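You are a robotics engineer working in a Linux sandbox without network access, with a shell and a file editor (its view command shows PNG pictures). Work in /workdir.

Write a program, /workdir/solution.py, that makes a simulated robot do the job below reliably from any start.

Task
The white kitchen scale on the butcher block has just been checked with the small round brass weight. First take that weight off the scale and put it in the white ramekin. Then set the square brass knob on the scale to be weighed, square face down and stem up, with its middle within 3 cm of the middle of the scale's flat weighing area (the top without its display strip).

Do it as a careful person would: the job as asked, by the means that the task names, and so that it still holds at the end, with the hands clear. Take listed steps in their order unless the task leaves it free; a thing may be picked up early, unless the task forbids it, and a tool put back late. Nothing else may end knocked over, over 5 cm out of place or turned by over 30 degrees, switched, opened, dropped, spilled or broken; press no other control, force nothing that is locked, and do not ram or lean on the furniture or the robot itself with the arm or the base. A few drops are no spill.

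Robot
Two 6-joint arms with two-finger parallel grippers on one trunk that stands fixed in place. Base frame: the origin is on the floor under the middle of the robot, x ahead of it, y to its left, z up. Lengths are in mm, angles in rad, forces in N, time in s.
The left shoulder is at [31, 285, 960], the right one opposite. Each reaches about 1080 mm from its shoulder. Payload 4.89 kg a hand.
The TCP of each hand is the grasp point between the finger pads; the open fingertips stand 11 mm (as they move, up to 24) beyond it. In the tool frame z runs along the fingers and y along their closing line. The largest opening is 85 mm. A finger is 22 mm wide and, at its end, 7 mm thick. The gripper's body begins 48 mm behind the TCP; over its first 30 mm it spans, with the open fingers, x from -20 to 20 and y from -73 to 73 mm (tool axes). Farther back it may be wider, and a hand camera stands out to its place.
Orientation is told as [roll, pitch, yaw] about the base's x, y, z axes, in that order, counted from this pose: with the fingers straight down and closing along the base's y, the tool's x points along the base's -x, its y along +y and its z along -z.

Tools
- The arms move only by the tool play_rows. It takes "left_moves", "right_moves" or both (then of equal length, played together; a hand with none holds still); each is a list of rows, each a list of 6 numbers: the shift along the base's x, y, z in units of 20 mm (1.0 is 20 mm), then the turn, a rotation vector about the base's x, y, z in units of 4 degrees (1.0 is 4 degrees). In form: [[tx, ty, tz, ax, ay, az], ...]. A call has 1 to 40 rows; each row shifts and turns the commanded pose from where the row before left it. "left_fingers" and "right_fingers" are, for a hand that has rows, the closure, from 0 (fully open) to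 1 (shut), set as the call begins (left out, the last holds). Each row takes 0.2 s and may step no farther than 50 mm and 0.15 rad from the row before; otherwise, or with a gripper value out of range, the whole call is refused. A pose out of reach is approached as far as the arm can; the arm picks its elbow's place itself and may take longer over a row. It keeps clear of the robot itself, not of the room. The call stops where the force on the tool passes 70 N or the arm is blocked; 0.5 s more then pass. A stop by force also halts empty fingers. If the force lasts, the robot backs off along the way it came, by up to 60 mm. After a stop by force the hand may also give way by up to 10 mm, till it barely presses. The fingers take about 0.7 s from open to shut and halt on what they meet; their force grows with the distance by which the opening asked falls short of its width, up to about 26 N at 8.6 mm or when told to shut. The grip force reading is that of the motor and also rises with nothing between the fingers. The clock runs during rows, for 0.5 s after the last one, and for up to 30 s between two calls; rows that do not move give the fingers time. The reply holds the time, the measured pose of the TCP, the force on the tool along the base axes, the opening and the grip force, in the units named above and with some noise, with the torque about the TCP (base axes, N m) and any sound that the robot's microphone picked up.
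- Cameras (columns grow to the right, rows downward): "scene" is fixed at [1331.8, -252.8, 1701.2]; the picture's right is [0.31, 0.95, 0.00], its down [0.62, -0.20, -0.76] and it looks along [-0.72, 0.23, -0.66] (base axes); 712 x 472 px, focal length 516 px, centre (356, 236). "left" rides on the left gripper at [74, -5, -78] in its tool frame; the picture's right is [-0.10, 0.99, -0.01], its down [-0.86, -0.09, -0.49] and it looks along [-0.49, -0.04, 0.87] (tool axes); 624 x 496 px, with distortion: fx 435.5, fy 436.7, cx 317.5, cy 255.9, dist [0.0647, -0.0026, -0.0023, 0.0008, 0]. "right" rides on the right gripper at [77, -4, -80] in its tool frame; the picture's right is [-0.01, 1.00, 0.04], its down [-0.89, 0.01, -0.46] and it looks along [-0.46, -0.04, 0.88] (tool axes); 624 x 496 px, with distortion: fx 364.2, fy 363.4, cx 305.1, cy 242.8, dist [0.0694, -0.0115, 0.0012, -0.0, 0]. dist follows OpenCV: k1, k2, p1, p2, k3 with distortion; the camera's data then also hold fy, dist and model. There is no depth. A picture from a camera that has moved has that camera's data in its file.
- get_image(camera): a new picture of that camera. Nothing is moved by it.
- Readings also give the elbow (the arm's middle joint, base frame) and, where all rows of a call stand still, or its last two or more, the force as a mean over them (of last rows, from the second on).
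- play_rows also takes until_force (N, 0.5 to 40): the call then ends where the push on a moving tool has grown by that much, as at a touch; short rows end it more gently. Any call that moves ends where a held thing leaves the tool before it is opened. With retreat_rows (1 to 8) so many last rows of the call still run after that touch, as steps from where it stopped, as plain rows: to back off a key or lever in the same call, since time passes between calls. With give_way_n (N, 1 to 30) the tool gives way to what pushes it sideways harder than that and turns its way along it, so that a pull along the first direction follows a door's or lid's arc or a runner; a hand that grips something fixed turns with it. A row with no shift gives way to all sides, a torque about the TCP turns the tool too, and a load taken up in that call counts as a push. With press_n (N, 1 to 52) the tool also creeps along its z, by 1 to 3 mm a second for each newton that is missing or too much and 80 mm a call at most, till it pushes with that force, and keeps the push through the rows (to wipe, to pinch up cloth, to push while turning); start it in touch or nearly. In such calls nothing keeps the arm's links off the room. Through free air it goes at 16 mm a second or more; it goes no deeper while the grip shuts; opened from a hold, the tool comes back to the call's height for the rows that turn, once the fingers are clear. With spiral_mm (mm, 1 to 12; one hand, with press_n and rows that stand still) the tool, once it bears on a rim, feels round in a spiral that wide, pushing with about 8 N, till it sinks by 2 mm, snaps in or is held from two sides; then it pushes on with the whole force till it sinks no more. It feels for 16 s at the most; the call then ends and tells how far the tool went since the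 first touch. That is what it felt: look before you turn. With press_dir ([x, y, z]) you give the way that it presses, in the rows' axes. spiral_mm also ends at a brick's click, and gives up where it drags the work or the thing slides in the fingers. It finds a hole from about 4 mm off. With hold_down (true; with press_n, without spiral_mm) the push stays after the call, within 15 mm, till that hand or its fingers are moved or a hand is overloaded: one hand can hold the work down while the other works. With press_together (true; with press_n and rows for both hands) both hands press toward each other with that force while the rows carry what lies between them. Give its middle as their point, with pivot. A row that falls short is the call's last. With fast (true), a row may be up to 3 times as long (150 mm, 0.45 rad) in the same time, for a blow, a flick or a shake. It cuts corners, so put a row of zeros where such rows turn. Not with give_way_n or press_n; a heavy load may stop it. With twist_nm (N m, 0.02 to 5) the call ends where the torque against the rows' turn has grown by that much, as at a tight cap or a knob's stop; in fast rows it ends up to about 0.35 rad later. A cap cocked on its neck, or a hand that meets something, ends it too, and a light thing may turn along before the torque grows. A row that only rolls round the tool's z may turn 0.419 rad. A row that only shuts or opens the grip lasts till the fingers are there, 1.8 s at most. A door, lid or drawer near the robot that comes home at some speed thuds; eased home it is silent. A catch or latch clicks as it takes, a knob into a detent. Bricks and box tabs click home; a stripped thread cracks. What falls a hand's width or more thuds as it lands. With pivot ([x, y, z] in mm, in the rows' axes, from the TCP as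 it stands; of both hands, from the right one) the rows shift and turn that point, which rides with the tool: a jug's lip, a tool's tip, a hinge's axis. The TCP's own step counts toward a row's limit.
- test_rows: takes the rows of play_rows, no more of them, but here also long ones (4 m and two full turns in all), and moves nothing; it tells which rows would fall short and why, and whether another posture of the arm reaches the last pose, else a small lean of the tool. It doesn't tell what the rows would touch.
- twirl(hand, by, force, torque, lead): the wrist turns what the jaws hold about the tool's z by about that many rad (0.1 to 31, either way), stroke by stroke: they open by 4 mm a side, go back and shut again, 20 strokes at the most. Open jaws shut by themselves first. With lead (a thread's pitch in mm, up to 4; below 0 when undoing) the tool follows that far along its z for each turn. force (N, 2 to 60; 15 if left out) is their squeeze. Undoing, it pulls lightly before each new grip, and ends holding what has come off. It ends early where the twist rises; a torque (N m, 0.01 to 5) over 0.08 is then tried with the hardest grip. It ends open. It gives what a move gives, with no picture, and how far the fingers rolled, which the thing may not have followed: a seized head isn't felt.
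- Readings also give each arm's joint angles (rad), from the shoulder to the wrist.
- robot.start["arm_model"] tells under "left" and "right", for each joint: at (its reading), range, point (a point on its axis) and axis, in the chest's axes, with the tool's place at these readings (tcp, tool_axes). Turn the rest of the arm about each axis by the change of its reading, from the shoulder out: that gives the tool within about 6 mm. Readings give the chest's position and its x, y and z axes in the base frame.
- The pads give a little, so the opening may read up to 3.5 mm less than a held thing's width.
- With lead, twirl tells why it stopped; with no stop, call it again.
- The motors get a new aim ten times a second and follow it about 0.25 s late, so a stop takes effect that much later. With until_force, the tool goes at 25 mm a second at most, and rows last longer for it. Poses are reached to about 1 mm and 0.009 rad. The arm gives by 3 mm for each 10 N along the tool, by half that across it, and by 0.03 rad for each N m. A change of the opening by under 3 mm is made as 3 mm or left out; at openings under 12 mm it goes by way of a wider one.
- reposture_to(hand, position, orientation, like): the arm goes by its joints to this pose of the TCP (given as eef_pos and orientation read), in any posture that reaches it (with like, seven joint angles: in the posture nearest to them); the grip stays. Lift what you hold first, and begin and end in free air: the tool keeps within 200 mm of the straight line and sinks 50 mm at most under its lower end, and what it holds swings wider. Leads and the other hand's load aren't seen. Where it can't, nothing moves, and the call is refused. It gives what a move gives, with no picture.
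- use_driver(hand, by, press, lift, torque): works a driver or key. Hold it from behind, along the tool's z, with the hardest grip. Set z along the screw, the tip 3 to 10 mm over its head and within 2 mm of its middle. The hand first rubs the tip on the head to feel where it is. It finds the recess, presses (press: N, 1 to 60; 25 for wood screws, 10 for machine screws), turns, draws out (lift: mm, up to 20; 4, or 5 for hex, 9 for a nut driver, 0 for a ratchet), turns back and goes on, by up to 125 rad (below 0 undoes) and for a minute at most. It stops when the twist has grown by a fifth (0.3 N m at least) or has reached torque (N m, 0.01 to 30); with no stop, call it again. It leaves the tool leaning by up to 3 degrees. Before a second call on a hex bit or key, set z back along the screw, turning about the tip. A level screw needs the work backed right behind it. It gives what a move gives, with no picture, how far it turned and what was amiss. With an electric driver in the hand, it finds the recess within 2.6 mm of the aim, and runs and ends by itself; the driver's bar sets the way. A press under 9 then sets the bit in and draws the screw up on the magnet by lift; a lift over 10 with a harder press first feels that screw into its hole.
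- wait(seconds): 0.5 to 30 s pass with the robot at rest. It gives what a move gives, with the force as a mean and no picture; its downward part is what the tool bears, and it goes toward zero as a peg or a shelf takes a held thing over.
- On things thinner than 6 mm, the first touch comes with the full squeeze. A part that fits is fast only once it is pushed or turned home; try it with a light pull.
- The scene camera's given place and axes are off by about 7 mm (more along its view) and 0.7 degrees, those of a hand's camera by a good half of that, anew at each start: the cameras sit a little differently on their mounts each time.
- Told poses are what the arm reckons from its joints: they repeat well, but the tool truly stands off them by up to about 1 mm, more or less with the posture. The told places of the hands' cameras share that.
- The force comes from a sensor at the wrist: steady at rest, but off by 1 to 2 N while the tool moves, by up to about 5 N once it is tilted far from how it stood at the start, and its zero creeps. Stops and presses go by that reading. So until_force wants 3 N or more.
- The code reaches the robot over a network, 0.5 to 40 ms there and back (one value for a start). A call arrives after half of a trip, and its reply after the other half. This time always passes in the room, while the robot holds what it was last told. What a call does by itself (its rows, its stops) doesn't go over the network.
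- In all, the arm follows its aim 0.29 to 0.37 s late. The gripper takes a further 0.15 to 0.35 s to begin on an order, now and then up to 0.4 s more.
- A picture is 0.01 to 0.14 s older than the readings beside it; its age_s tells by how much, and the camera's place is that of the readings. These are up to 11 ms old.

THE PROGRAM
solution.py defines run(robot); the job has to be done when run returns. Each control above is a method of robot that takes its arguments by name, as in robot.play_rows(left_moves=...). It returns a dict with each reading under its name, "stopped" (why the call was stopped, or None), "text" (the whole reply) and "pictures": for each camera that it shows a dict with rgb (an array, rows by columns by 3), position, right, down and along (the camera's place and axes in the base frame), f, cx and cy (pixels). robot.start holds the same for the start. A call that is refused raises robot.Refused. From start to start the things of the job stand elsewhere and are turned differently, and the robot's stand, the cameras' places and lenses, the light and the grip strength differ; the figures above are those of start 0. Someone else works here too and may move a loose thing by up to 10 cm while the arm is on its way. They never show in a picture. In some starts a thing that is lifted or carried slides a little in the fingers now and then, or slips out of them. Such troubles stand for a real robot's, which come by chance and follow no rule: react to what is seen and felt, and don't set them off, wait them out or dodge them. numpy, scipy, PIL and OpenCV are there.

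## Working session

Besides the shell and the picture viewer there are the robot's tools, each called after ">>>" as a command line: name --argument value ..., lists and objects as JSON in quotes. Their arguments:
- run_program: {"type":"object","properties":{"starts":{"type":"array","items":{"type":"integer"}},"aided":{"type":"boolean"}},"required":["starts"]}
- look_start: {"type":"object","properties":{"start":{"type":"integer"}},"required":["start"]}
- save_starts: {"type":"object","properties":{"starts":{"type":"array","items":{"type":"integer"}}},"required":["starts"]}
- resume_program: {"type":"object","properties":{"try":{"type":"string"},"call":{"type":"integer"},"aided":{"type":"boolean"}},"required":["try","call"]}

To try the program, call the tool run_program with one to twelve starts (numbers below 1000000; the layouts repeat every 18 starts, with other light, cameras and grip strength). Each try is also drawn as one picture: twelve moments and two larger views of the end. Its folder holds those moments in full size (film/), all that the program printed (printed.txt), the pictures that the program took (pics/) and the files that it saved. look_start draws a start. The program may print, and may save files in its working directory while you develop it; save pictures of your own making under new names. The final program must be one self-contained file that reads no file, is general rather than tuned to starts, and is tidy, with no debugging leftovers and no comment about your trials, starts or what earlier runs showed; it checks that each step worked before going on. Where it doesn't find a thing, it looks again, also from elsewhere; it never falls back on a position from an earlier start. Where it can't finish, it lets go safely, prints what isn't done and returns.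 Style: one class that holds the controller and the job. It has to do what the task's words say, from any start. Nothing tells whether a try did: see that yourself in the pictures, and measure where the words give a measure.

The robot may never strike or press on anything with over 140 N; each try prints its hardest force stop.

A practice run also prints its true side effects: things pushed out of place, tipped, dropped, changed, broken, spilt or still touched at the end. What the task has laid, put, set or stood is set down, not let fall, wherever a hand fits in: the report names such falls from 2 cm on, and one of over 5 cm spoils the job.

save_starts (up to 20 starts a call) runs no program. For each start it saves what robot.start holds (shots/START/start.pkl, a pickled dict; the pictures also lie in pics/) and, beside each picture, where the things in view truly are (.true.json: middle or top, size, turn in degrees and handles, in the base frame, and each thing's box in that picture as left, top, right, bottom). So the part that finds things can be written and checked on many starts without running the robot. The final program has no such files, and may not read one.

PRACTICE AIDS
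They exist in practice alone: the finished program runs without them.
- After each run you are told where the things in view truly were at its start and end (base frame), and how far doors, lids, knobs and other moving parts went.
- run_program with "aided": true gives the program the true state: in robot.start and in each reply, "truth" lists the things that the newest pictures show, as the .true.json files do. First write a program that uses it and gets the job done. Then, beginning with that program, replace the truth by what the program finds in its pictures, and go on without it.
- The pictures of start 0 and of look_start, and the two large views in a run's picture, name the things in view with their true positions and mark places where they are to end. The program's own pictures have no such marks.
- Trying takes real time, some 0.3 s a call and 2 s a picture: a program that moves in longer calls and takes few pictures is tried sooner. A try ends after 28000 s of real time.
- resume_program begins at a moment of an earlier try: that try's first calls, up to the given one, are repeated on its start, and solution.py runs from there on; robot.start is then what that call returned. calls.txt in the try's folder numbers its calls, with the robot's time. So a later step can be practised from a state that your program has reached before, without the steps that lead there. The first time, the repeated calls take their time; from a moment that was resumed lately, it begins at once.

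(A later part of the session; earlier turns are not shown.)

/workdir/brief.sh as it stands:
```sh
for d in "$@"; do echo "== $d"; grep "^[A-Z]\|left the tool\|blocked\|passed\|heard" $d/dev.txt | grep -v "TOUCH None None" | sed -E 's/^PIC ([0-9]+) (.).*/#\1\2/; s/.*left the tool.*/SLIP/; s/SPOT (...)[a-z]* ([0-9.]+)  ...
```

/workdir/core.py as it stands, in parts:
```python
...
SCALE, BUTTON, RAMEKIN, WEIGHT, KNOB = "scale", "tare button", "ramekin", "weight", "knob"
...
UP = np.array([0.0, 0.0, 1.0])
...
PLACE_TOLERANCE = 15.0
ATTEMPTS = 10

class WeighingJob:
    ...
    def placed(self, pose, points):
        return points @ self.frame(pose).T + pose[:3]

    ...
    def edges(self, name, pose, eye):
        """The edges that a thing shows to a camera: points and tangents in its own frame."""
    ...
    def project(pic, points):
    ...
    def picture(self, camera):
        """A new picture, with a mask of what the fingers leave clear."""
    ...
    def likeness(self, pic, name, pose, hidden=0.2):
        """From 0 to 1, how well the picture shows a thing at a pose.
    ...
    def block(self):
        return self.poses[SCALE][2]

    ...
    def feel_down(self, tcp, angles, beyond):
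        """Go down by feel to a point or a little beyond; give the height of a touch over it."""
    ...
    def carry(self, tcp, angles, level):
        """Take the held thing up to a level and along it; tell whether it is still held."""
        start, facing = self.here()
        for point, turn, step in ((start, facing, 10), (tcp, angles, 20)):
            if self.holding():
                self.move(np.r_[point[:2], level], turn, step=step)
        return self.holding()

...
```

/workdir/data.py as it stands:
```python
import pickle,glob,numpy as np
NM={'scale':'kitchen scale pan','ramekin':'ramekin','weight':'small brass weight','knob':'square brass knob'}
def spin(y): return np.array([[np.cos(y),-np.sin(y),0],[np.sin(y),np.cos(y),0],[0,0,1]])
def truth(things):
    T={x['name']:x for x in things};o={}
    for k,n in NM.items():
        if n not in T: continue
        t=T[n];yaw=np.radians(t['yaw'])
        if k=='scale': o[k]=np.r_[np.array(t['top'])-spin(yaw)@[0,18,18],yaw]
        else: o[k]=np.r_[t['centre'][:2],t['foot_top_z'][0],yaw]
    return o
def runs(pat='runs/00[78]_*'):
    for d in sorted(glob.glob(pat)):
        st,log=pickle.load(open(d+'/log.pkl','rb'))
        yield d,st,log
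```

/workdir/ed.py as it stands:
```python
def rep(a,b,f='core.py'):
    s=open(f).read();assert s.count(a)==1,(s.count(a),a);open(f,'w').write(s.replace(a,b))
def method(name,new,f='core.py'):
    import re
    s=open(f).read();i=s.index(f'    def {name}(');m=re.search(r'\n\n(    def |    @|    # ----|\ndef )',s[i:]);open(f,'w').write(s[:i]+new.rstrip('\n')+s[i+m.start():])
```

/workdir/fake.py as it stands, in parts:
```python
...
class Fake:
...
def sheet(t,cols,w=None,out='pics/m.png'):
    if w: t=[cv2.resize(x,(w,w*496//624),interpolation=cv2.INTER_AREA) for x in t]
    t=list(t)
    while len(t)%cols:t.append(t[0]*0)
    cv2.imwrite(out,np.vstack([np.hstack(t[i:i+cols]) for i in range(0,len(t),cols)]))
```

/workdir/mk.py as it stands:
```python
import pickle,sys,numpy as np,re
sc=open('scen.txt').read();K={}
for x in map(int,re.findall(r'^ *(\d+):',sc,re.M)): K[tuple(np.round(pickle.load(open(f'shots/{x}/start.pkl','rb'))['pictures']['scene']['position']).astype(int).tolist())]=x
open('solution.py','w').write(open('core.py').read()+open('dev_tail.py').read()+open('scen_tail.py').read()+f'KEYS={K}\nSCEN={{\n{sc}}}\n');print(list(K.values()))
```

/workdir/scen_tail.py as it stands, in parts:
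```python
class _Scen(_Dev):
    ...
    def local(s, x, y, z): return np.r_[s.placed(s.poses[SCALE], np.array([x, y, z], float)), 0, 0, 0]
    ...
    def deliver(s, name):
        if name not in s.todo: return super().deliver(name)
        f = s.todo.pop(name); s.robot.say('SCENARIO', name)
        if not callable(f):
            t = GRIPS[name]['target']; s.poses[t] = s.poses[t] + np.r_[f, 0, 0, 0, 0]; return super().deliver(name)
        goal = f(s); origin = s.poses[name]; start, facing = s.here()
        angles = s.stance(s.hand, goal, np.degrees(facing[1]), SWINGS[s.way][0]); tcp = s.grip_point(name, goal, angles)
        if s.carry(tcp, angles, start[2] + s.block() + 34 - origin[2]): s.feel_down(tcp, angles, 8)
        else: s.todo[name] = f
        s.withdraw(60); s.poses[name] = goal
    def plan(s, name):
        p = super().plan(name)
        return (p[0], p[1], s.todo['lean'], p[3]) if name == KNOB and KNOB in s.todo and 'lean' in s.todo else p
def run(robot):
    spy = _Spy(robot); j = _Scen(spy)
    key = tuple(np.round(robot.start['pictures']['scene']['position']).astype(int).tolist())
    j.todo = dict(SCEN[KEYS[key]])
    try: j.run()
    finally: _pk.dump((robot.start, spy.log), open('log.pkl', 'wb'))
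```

```bash
cd /workdir && bash brief.sh runs/012_*
```

```text
== runs/012_start1
#0s #1r sca 0.96(884,69,1023) #2l ram 0.97(702,349,1023) wei - #3l wei 0.66(848,135,1041) #4l wei 0.69(850,135,1041) (left, 1, 5, 170) #5l wei 0.87(847,136,1041) T-3.5 #6l wei 0.80(847,136,1041) PICKTrue SCENARIO weight SHORT [8.064e+01 1.000e-02] SHORT [7.81e+01 1.00e-02] SHORT [7.88e+01 2.00e-02] SHORT [7.653e+01 2.000e-02] TNone SHORT [2.123e+01 1.000e-02] #7l ram 0.97(702,348,1023) wei - #8l wei 0.79(887,126,1041) #9l wei 0.72(887,126,1041) (left, 1, 15, 170) #10l wei 0.85(887,126,1041) T-3.4 #11l wei 0.79(886,126,1041) PICKTrue #12l T0.1 #13l ram 0.96(702,349,1023) wei 0.92(702,348,1030) #14l sca 0.95(883,69,1022) kno - #15r kno 0.94(1022,-238,1022) (right, 1, 35, 170) #16r kno 0.88(1022,-238,1022) #17r kno - PICKTrue SCENARIO knob SLIP #18r sca 0.96(884,70,1023) kno - #19r kno 0.94(1021,-237,1023) #20r kno 0.93(1021,-236,1023) (right, 1, 35, 170) #21r kno 0.89(1022,-236,1023) #22r kno - PICKTrue SCENARIO knob SLIP #23r sca 0.95(884,70,1023) kno - #24r kno 0.94(1023,-235,1023) #25r kno 0.95(1023,-234,1023) (right, 1, 35, 170) #26r kno 0.88(1023,-234,1023) #27r kno - PICKTrue SCENARIO knob SLIP #28r sca 0.96(884,69,1023) kno - #29r kno 0.93(1023,-234,1023) #30r kno 0.93(1023,-234,1023) (right, 1, 35, 170) #31r kno 0.87(1023,-234,1023) #32r kno - PICKTrue SCENARIO knob T0.1 #33r sca 0.96(884,69,1023) kno - #34r kno 0.92(1103,-234,1023) (right, 1, 55, 170) #35r kno 0.89(1103,-233,1023) #36r kno - PICKTrue #37r T-0.4 #38r sca 0.96(884,69,1023) kno 0.86(865,75,1041) #39l ram 0.97(702,348,1023) wei 0.91(702,348,1030) 
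== runs/012_start12
#0s #1r sca 0.95(794,-11,1027) #2l ram 0.96(826,201,1027) wei 0.74(774,56,1045) (left, 1, 0, 170) #3l wei 0.61(726,30,1045) (left, 1, 0, 170) #4l wei 0.83(724,29,1045) T-5.5 #5l wei 0.79(724,30,1045) PICKTrue SCENARIO weight T14.8 #6l ram 0.96(827,201,1027) wei 0.82(801,87,1027) (left, 1, 0, 110) #7l wei 0.65(801,86,1027) T-5.6 #8l wei 0.51(801,87,1027) PICKTrue #9l T-0.1 #10l ram 0.96(826,201,1027) wei 0.96(826,201,1034) #11l sca 0.96(794,-14,1026) kno 0.83(790,-189,1026) (right, 1, 5, 170) #12r kno 0.94(790,-187,1026) #13r kno - PICKTrue SCENARIO knob T17.5 #14r sca 0.96(794,-11,1026) kno 0.74(754,-107,1037 0.39, -0.03) (right, 1, 5, 170) #15r kno 0.79(754,-109,1037 0.5, -0.06) #16r kno - PICKTrue #17r T6.6 #18r sca 0.96(794,-11,1026) kno 0.85(775,-9,1044) #19l ram 0.97(827,201,1026) wei 0.96(826,201,1033) 
== runs/012_start15
#0s #1s #2r sca 0.90(911,118,1023) #3l sca 0.95(914,122,1023) #4s #5l ram 0.97(945,301,1023) #6l ram 0.97(945,300,1023) wei - #7l wei 0.52(835,63,1041) #8l wei 0.87(833,65,1041) (left, 1, 15, 170) #9l wei 0.86(832,64,1041) T-3.5 #10l wei 0.78(832,64,1041) PICKTrue SCENARIO weight #11l T0.2 #12l ram 0.96(946,300,1023) wei - #13l wei 0.90(833,67,1041) (left, 1, 15, 170) #14l wei 0.88(833,66,1041) T-3.7 #15l wei 0.81(832,66,1041) PICKTrue #16l T-0.0 #17l ram 0.97(946,301,1023) wei 0.95(949,302,1030) #18l sca 0.94(914,122,1023) kno 0.81(814,-61,1023) (left, 1, 15, 170) #19l kno 0.92(811,-60,1023) #20l kno 0.66(810,-61,1023) PICKTrue SCENARIO knob #21l T0.0 #22l sca 0.88(915,121,1023) kno - #23l kno 0.91(813,-60,1023) (left, 1, 15, 170) #24l kno 0.93(812,-60,1023) #25l kno 0.64(812,-60,1023) PICKTrue #26l T0.0 #27l sca 0.94(914,121,1023) kno 0.87(897,120,1041) #28l ram 0.97(946,301,1023) wei 0.96(949,302,1030) 
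== runs/012_start4
#0s #1r sca 0.94(771,-70,1021) #2l ram 0.96(709,276,1021) wei - #3l wei 0.65(686,-83,1039) #4l wei 0.76(685,-84,1039) (left, 1, 0, 170) #5l wei 0.82(683,-83,1039) T-4.6 #6l wei 0.80(682,-83,1039) PICKTrue SCENARIO weight SHORT [1.1727e+02 8.0000e-02] SHORT [1.1444e+02 8.0000e-02] SHORT [1.0929e+02 8.0000e-02] TNone SHORT [26.73  0.  ] #7l ram 0.96(710,276,1021) wei - #8l wei 0.51(756,-74,1039) #9l wei 0.82(753,-76,1039) (left, 1, 10, 170) #10l wei 0.83(752,-76,1039) T-4.5 #11l wei 0.80(750,-75,1039) PICKTrue #12l T0.3 #13l ram 0.95(709,276,1021) wei 0.93(711,276,1028) #14l sca 0.96(773,-70,1021) kno - #15r kno 0.92(678,-417,1021) (right, 1, 0, 170) #16r kno 0.88(679,-417,1021) #17r kno - PICKTrue SCENARIO knob T17.9 #18r sca 0.95(771,-70,1021) kno 0.86(711,-163,1021) (right, 1, 0, 140) #19r kno 0.87(711,-164,1021) #20r kno - PICKTrue #21r T2.5 #22r sca 0.96(771,-70,1021) kno 0.89(754,-63,1039) #23l ram 0.97(709,276,1021) wei 0.93(711,276,1028) 
```

View /workdir/runs/012_start1/film.png

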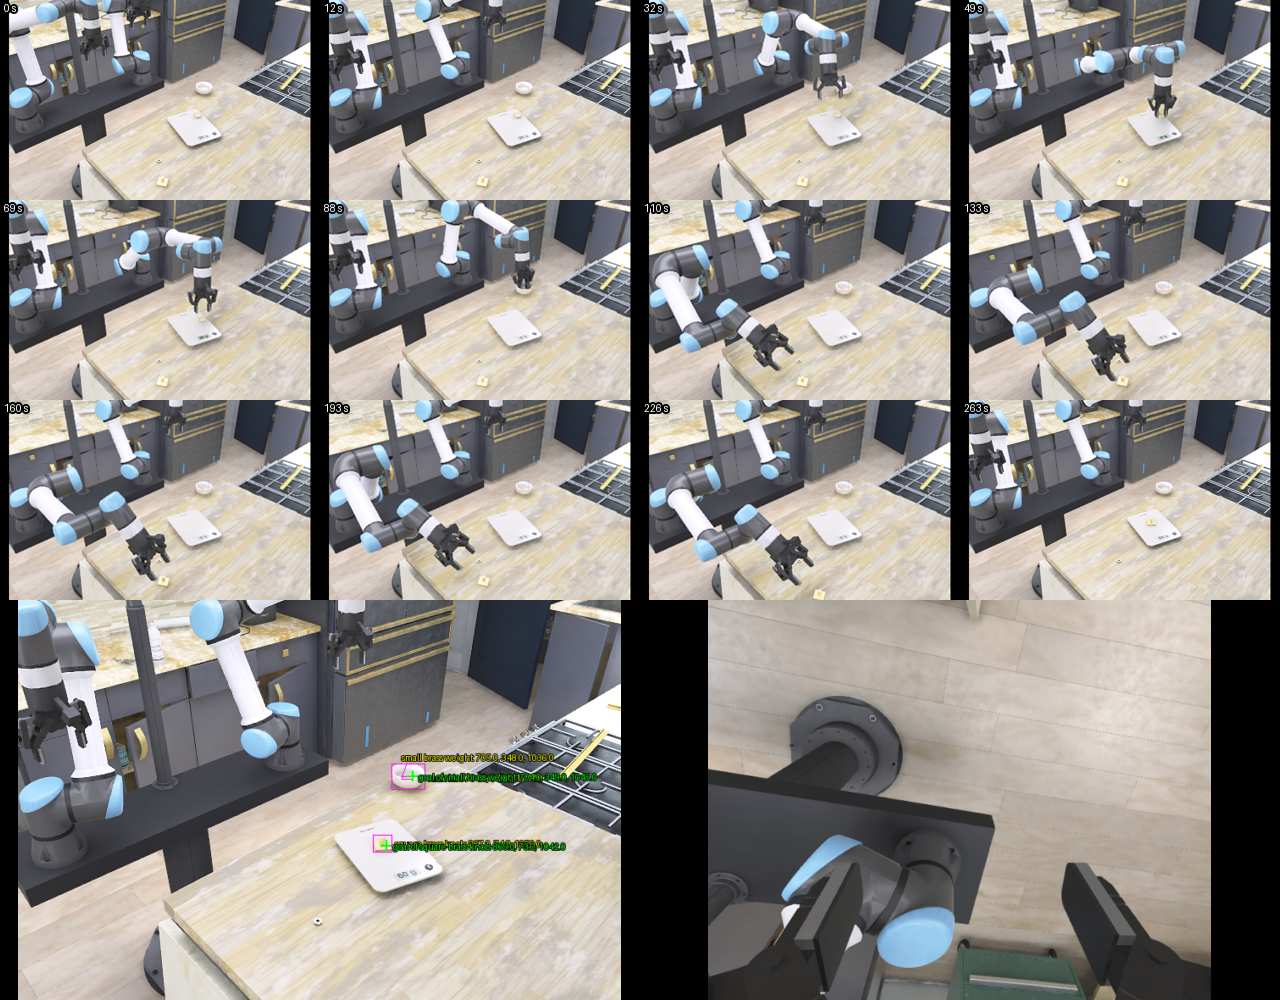

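```bash
cd /workdir && python - <<'E'
from ed import *
rep('ATTEMPTS = 10','ATTEMPTS = 20')
f='scen_tail.py'
rep("""        if not callable(f):
""","""        drop = isinstance(f, list)
        if drop:
            if f[1:]: s.todo[name] = f[1:]
            q = f[0]; f = lambda s: s.local(*q, 0)
        if not callable(f):
""",f)
rep("""        if s.carry(tcp, angles, start[2] + s.block() + 34 - origin[2]): s.feel_down(tcp, angles, 8)
        else: s.todo[name] = f
""","""        if s.carry(tcp, angles, start[2] + s.block() + (37 if name == KNOB else 52) - origin[2]): drop or s.feel_down(tcp, angles, 8)
        elif not drop: s.todo[name] = f
""",f)
rep("if name == KNOB and KNOB in s.todo and 'lean' in s.todo else p","if name == WEIGHT and name in s.todo and 'lean' in s.todo else p",f)
E
cat > scen.txt <<'E'
30: {WEIGHT: lambda s: s.local(55,-57,18), KNOB: [(-87,30),(-90,40),(-93,30),(-96,50),(-99,30),(-102,40),(-105,30)], 'lean':40},
22: {WEIGHT: lambda s: s.local(26,-84,18), KNOB: [(-88,30),(-91,40),(-94,30),(-97,50),(0,116),(0,120),(0,124)], 'lean':40},
E
python mk.py
cat > weak.py <<'E'
from fake import *
from t9 import crop
import sys
R=[]
for d,st,log in runs(sys.argv[1]):
    f=Fake(st);j=WeighingJob(f)
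    for i,r in enumerate(log):
        f.r=r;j.state=r['state'];cam=list(r['pictures'])[0]
        if cam=='scene':continue
        pic=j.picture(cam)
        for n,near,poses,p in r.get('spots',[]):
            if n==sys.argv[2] and p is not None:
                px=j.project(pic,p[:3]+UP*8);q=int(30*pic['f']/np.linalg.norm(p[:3]-pic['position']))
                c=cv2.resize(cv2.getRectSubPix(pic['rgb'][:,:,::-1].copy(),(2*q,2*q),(float(px[0]),float(px[1]))),(200,200),interpolation=cv2.INTER_CUBIC)
                for e in j.project(pic,j.placed(p,j.edges(n,p,pic['position'])[0]))[::2]: cv2.circle(c,tuple(int(v) for v in (e-px)*100/q+100),1,(0,0,255),-1)
                s=j.likeness(pic,n,p);cv2.putText(c,f'{s:.2f} {d[9:]} {i}',(2,12),0,.45,(0,0,255),1);R.append((s,c))
R.sort(key=lambda r:r[0]);sheet([r[1] for r in R[:18]],6)
E
python weak.py 'runs/01[012]_*' weight
```

```text
[30, 22]
```

View /workdir/pics/m.png

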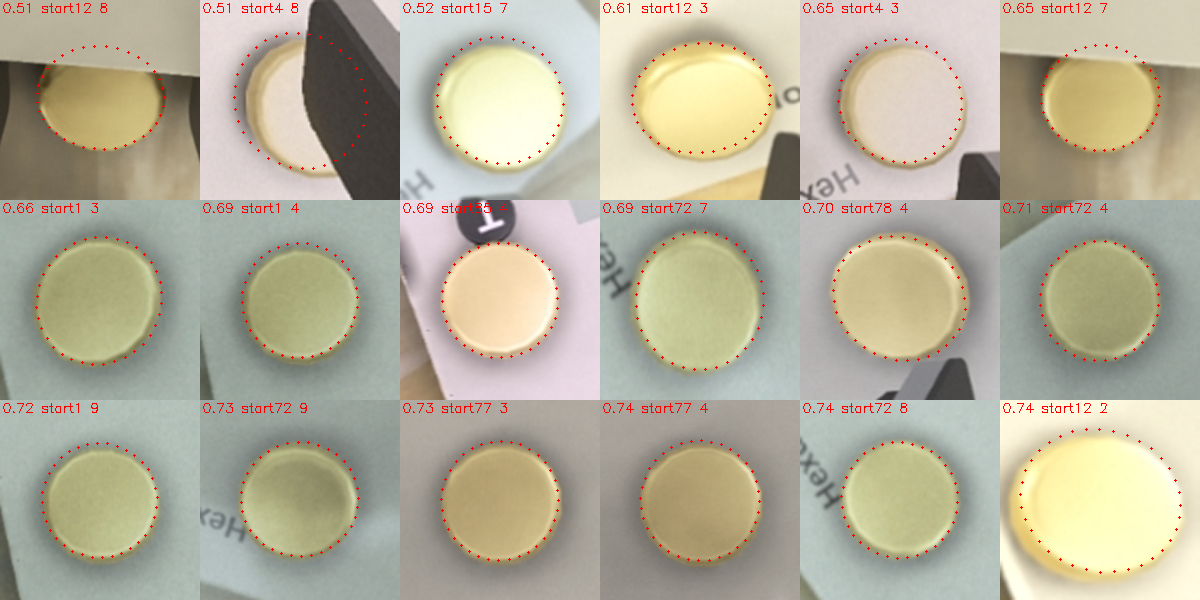

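>>> run_program --starts '[30,22]'

```text
start 30: the program ran to its end; ended at 342 s after 190 calls; force stops 0; side effects: knob tipped; picture: runs/013_start30/film.png
truly, at the start (base frame, mm): small brass weight middle [773.0, 58.0, 1053.0], turned 56.0 degrees; ramekin middle [827.0, 202.0, 1050.0], turned -162.0 degrees; square brass knob middle [790.0, -188.0, 1044.0], turned 89.0 degrees; kitchen scale pan top [776.0, -11.0, 1047.0], turned 83.0 degrees
truly, at the end (base frame, mm): small brass weight middle [905.0, 190.0, 1042.0], turned 72.0 degrees; ramekin middle [901.0, 192.0, 1050.0], turned -162.0 degrees; square brass knob middle [774.0, -151.0, 1042.0], turned 32.0 degrees; kitchen scale pan top [776.0, -11.0, 1047.0], turned 83.0 degrees
truly, parts that move: kitchen scale tare button slides from 0 (shut) to 2 (open) mm: -0 at the start, -0 to -0 on the way, -0 at the end; microwave door turns from 0 (shut) to 88 (open) degrees: 0 at the start, 0 to 0 on the way, 0 at the end; oven dial turns from 0 (shut) to 210 (open) degrees: -0 at the start, -0 to -0 on the way, -0 at the end; middle burner knob turns from 0 (shut) to 160 (open) degrees: -0 at the start, -0 to -0 on the way, -0 at the end; right rear burner knob turns from 0 (shut) to 160 (open) degrees: -0 at the start, -0 to -0 on the way, -0 at the end; right front burner knob turns from 0 (shut) to 160 (open) degrees: -0 at the start, -0 to -0 on the way, -0 at the end
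Not done: bringing the knob to the scale (the knob can't be found).
Not done: bringing the weight to the ramekin (the knob can't be found).

start 22: the program ran to its end; ended at 390 s after 221 calls; force stops 0; side effects: none; picture: runs/013_start22/film.png
truly, at the start (base frame, mm): small brass weight middle [683.0, -83.0, 1051.0], turned -1.0 degrees; ramekin middle [709.0, 276.0, 1048.0], turned 86.0 degrees; square brass knob middle [679.0, -418.0, 1042.0], turned 24.0 degrees; kitchen scale pan top [755.0, -65.0, 1046.0], turned 71.0 degrees; kitchen scale middle [772.0, -71.0, 1037.0], turned 71.0 degrees; hex nut middle [761.0, -367.0, 1031.0], turned 34.0 degrees; microwave door middle [626.0, -165.0, 861.0], turned to 0.0 degrees (shut 0.0, open 88.0)
truly, at the end (base frame, mm): small brass weight middle [712.0, 275.0, 1040.0], turned 32.0 degrees; ramekin middle [709.0, 276.0, 1048.0], turned 86.0 degrees; square brass knob middle [756.0, -63.0, 1060.0], turned 80.0 degrees; kitchen scale pan top [755.0, -65.0, 1046.0], turned 71.0 degrees; hex nut middle [761.0, -367.0, 1031.0], turned 34.0 degrees
truly, parts that move: microwave door turns from 0 (shut) to 88 (open) degrees: 0 at the start, 0 to 0 on the way, 0 at the end; kitchen scale tare button slides from 0 (shut) to 2 (open) mm: -0 at the start, -0 to 0.4 on the way, -0 at the end; right front burner knob turns from 0 (shut) to 160 (open) degrees: -0 at the start, -0 to -0 on the way, -0 at the end; right rear burner knob turns from 0 (shut) to 160 (open) degrees: -0 at the start, -0 to -0 on the way, -0 at the end; middle burner knob turns from 0 (shut) to 160 (open) degrees: -0 at the start, -0 to -0 on the way, -0 at the end
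Done: the weight is in the ramekin and the knob stands on the scale.
```

```bash
cd /workdir && bash brief.sh runs/013_*; sed -n '18,48p' runs/013_start22/dev.txt | cut -c1-150
```

```text
== runs/013_start22
#0s #1r sca 0.96(770,-69,1028) #2l ram 0.97(709,277,1028) wei - #3l wei 0.85(684,-82,1046) #4l wei 0.70(684,-82,1046) (left, 1, 0, 170) #5l wei 0.71(684,-82,1046) T-3.4 #6l wei 0.76(685,-82,1046) PICKTrue SCENARIO weight T-0.2 #7l ram 0.96(708,276,1028) wei - #8l wei 0.71(857,-71,1046) (right, 1, 30, 170) #9r wei - #10r wei 0.89(776,-76,1046) #11r wei 0.75(776,-75,1046) (left, 1, 15, 170) #12l wei 0.80(778,-76,1046) T-3.9 #13l wei 0.79(777,-75,1046) PICKTrue #14l T-0.2 #15l ram 0.97(708,276,1028) wei 0.93(712,275,1035) #16l sca 0.94(772,-70,1027) kno - #17r kno 0.95(679,-417,1027) (right, 1, 0, 170) #18r kno 0.86(679,-417,1027) #19r kno - PICKTrue SCENARIO knob #20r sca 0.97(771,-69,1027) kno 0.84(703,-153,1038 0.46, -0.18) (right, 1, 0, 170) #21r kno 0.76(704,-153,1038 0.46, -0.19) #22r kno - PICKTrue SCENARIO knob #23r sca 0.95(771,-69,1027) kno 0.87(696,-157,1027) (right, 1, 0, 140) #24r kno 0.84(696,-158,1027) #25r kno - PICKTrue SCENARIO knob #26r sca 0.96(771,-69,1027) kno 0.87(709,-165,1027) (right, 1, 0, 140) #27r kno 0.86(709,-167,1027) #28r kno - PICKTrue SCENARIO knob #29r sca 0.97(771,-69,1027) kno - #30r kno 0.87(684,-154,1038 0.35, -0.35) (right, 1, 0, 170) #31r kno - #32r kno 0.83(684,-154,1038 0.4, -0.34) (right, 1, 0, 170) #33r kno - #34r kno 0.88(684,-153,1038 0.37, -0.36) (right, 1, 0, 170) #35r kno - #36r kno 0.87(684,-154,1038 0.36, -0.34) (right, 1, 0, 170) #37r kno - #38r kno 0.83(684,-154,1038 0.42, -0.32) (right, 1, 0, 170) #39r kno - #40r kno 0.88(684,-154,1038 0.36, -0.37) (right, 1, 0, 170) #41r kno - #42r kno 0.87(684,-154,1038 0.36, -0.37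) PICKFalse #43r sca 0.96(771,-69,1026) kno - #44r kno 0.83(684,-154,1037 0.4, -0.33) (right, 1, 0, 170) #45r kno - #46r kno 0.88(684,-154,1037 0.37, -0.36) (right, 1, 0, 170) #47r kno - #48r kno 0.73(684,-154,1026) (right, 1, 0, 140) #49r kno - #50r kno 0.86(684,-154,1037 0.39, -0.35) (right, 1, 0, 170) #51r kno 0.68(684,-154,1037 0.39, -0.33) #52r kno - PICKTrue SCENARIO knob #53r sca 0.96(771,-69,1027) kno - #54r kno 0.83(655,-22,1038 -0.17, -0.48) (right, 1, 0, 170) #55r kno 0.71(655,-21,1038 -0.18, -0.45) T0.9 #56r kno - PICKTrue SCENARIO knob #57r sca 0.95(771,-68,1027) kno 0.77(646,-27,1027) (right, -1, 0, -130) #58r kno 0.82(646,-28,1027) #59r kno - PICKTrue SCENARIO knob #60r sca 0.95(772,-69,1027) kno 0.90(642,-29,1027) (right, -1, 0, -145) #61r kno 0.88(642,-30,1027) #62r kno - PICKTrue #63r T0.1 #64r sca 0.96(772,-69,1027) kno 0.90(756,-61,1045) #65l ram 0.96(709,276,1027) wei 0.93(712,275,1034) 
== runs/013_start30
#0s #1r sca 0.93(794,-13,1029) #2l ram 0.96(826,201,1029) wei 0.69(773,56,1047) (left, 1, 0, 170) #3l wei 0.85(773,58,1047) T-2.9 #4l wei 0.69(774,58,1047) PICKTrue SCENARIO weight T-0.0 #5l ram 0.95(901,192,1029) #6l ram 0.96(901,191,1029) wei 0.70(857,33,1047) (left, 1, 20, 170) #7l wei 0.75(858,34,1047) T-3.4 #8l wei 0.67(857,34,1047) PICKTrue #9l T0.2 #10l ram 0.96(901,191,1029) wei 0.95(905,190,1036) #11l sca 0.88(794,-12,1028) kno 0.85(790,-188,1028) (right, 1, 5, 170) #12r kno 0.92(789,-188,1028) #13r kno - PICKTrue SCENARIO knob #14r sca 0.95(794,-13,1029) kno 0.89(755,-119,1029) (right, 1, 5, 125) #15r kno 0.88(754,-118,1029) #16r kno 0.63(754,-117,1029) PICKTrue SCENARIO knob #17r sca 0.95(794,-13,1029) kno 0.88(732,-115,1029) (right, 1, 5, 125) #18r kno 0.86(731,-114,1029) #19r kno - PICKTrue SCENARIO knob #20r sca 0.94(794,-13,1029) kno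 0.89(749,-121,1029) (right, 1, 5, 140) #21r kno 0.88(748,-120,1029) #22r kno 0.63(748,-120,1029) PICKTrue SCENARIO knob #23r sca 0.95(794,-13,1028) kno - #24r kno 0.88(729,-112,1039 0.44, -0.26) (right, 1, 5, 170) #25r kno - #26r kno 0.91(729,-112,1039 0.44, -0.27) (right, 1, 5, 170) #27r kno - #28r kno 0.91(729,-112,1039 0.44, -0.27) (right, 1, 5, 170) #29r kno - #30r kno 0.91(729,-112,1039 0.45, -0.27) (right, 1, 5, 170) #31r kno 0.76(729,-112,1039 0.43, -0.27) #32r kno - PICKTrue SCENARIO knob SLIP #33r sca 0.95(794,-13,1028) kno 0.88(762,-126,1028) (right, 1, 5, 155) #34r kno 0.90(761,-125,1028) #35r kno - PICKTrue SCENARIO knob #36r sca 0.95(794,-13,1028) kno - #37r kno - #38r kno - #39s #40r kno - #41l kno - #42l kno - #43l kno - #44r kno - #45r kno - #46r kno - #47l kno - #48r kno - #49l kno - #50r kno - #51l kno - #52r kno - #53l kno - #54r kno - #55l kno - #56l kno - 
PLAN weight ('left', 1, 0, 170)
    33.6 left [663.8, -59.5, 1112.3] [0.0, 0.696, 2.288] F [0.1, 0.7, 2.1] o 85.2 q 1.517 2.789  
PIC 5 left
SPOT weight 0.71 [684.98, -82.99, 1046.03, 0.0, 0.0, 0.0]
    35.5 left [664.7, -59.5, 1111.4] [0.0, 0.696, 2.288] F [0.0, 0.4, 2.1] o 50.5 q 1.515 2.789  
    38.0 left [679.7, -76.8, 1084.6] [0.0, 0.695, 2.288] F [0.1, 0.8, 2.4] o 50.5 q 1.484 2.803  
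    41.3 left [679.5, -76.6, 1068.6] [0.0, 0.695, 2.288] F [-0.9, 1.2, 3.8] o 50.5 q 1.508 2.801 stopped in row 14 (left hand): the force on the tool 
TOUCH None -3.4
    42.3 left [679.5, -77.4, 1071.5] [0.007, 0.701, 2.3] F [0.3, 0.5, 2.1] o 50.5 q 1.508 2.815  
PIC 6 left
SPOT weight 0.76 [685.5, -82.3, 1046.03, 0.0, 0.0, 0.0]
    44.7 left [679.6, -77.2, 1071.7] [-0.011, 0.702, 2.281] F [0.5, 0.3, 1.8] o 34.1 q 1.508 2.801  
PICK weight True
SCENARIO weight
    46.4 left [679.7, -77.3, 1105.2] [-0.011, 0.702, 2.281] F [0.2, 0.5, 2.2] o 34.1 q 1.457 2.801  
    49.0 left [852.3, -66.0, 1106.3] [0.007, 0.7, 2.42] F [0.0, 0.1, 2.1] o 34.1 q 0.89 2.845  
    50.8 left [852.5, -67.0, 1083.9] [0.0, 0.705, 2.415] F [0.4, 0.7, 2.5] o 34.1 q 0.937 2.843  
    53.7 left [852.5, -67.1, 1071.8] [-0.002, 0.705, 2.415] F [-0.1, 0.0, 4.0] o 34.1 q 0.96 2.843 stopped in row 12 (left hand): the force on the too
TOUCH weight -0.2
    55.9 left [852.5, -67.1, 1071.9] [-0.002, 0.705, 2.415] F [-0.2, 0.6, 2.2] o 60.8 q 0.96 2.843  
    57.5 left [834.6, -51.0, 1111.2] [-0.002, 0.705, 2.415] F [0.3, 0.2, 2.1] o 60.8 q 1.004 2.833  
    60.5 left [670.3, 285.5, 1187.5] [0.0, 0.52, 2.744] F [0.6, 0.6, 1.6] o 85.2 q 1.632 2.707  
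PIC 7 left
SPOT ramekin 0.96 [708.9, 276.52, 1028.03, 0.0, 0.0, 0.0]
SPOT weight None
    64.0 left [827.1, -53.7, 1154.3] [-0.005, 0.523, 2.416] F [0.0, 0.5, 1.9] o 85.2 q 0.681 2.817  
PIC 8 left
SPOT weight 0.71 [857.21, -71.42, 1046.03, 0.0, 0.0, 0.0]
PLAN weight ('right', 1, 30, 170)
    68.3 left [390.6, 419.8, 1269.2] [0.007, -0.002, 2.972] F [-0.1, -0.3, 0.1] o 85.2 q 1.538 2.552  
    72.5 right [839.5, -83.8, 1111.0] [0.0, 0.524, -2.552] F [-0.4, -1.9, -0.1] o 85.2 q 1.07 2.793  
```

```bash
cd /workdir && cat > show.py <<'E'
from fake import *
import sys
t=[]
for a in sys.argv[3:]:
    d,ids=a.split(':');st,log=pickle.load(open(f'runs/{d}/log.pkl','rb'))
    for i in map(int,ids.split(',')):
        im=list(log[i]['pictures'].values())[0]['rgb'][:,:,::-1].copy();cv2.putText(im,f'{d} {i}',(4,20),0,.7,(0,0,255),2);t.append(im)
sheet(t,int(sys.argv[2]),int(sys.argv[1]))
E
python show.py 468 3 013_start22:8,9,10,30,31 013_start30:25,35,36,37
```

```text
(no output)
```

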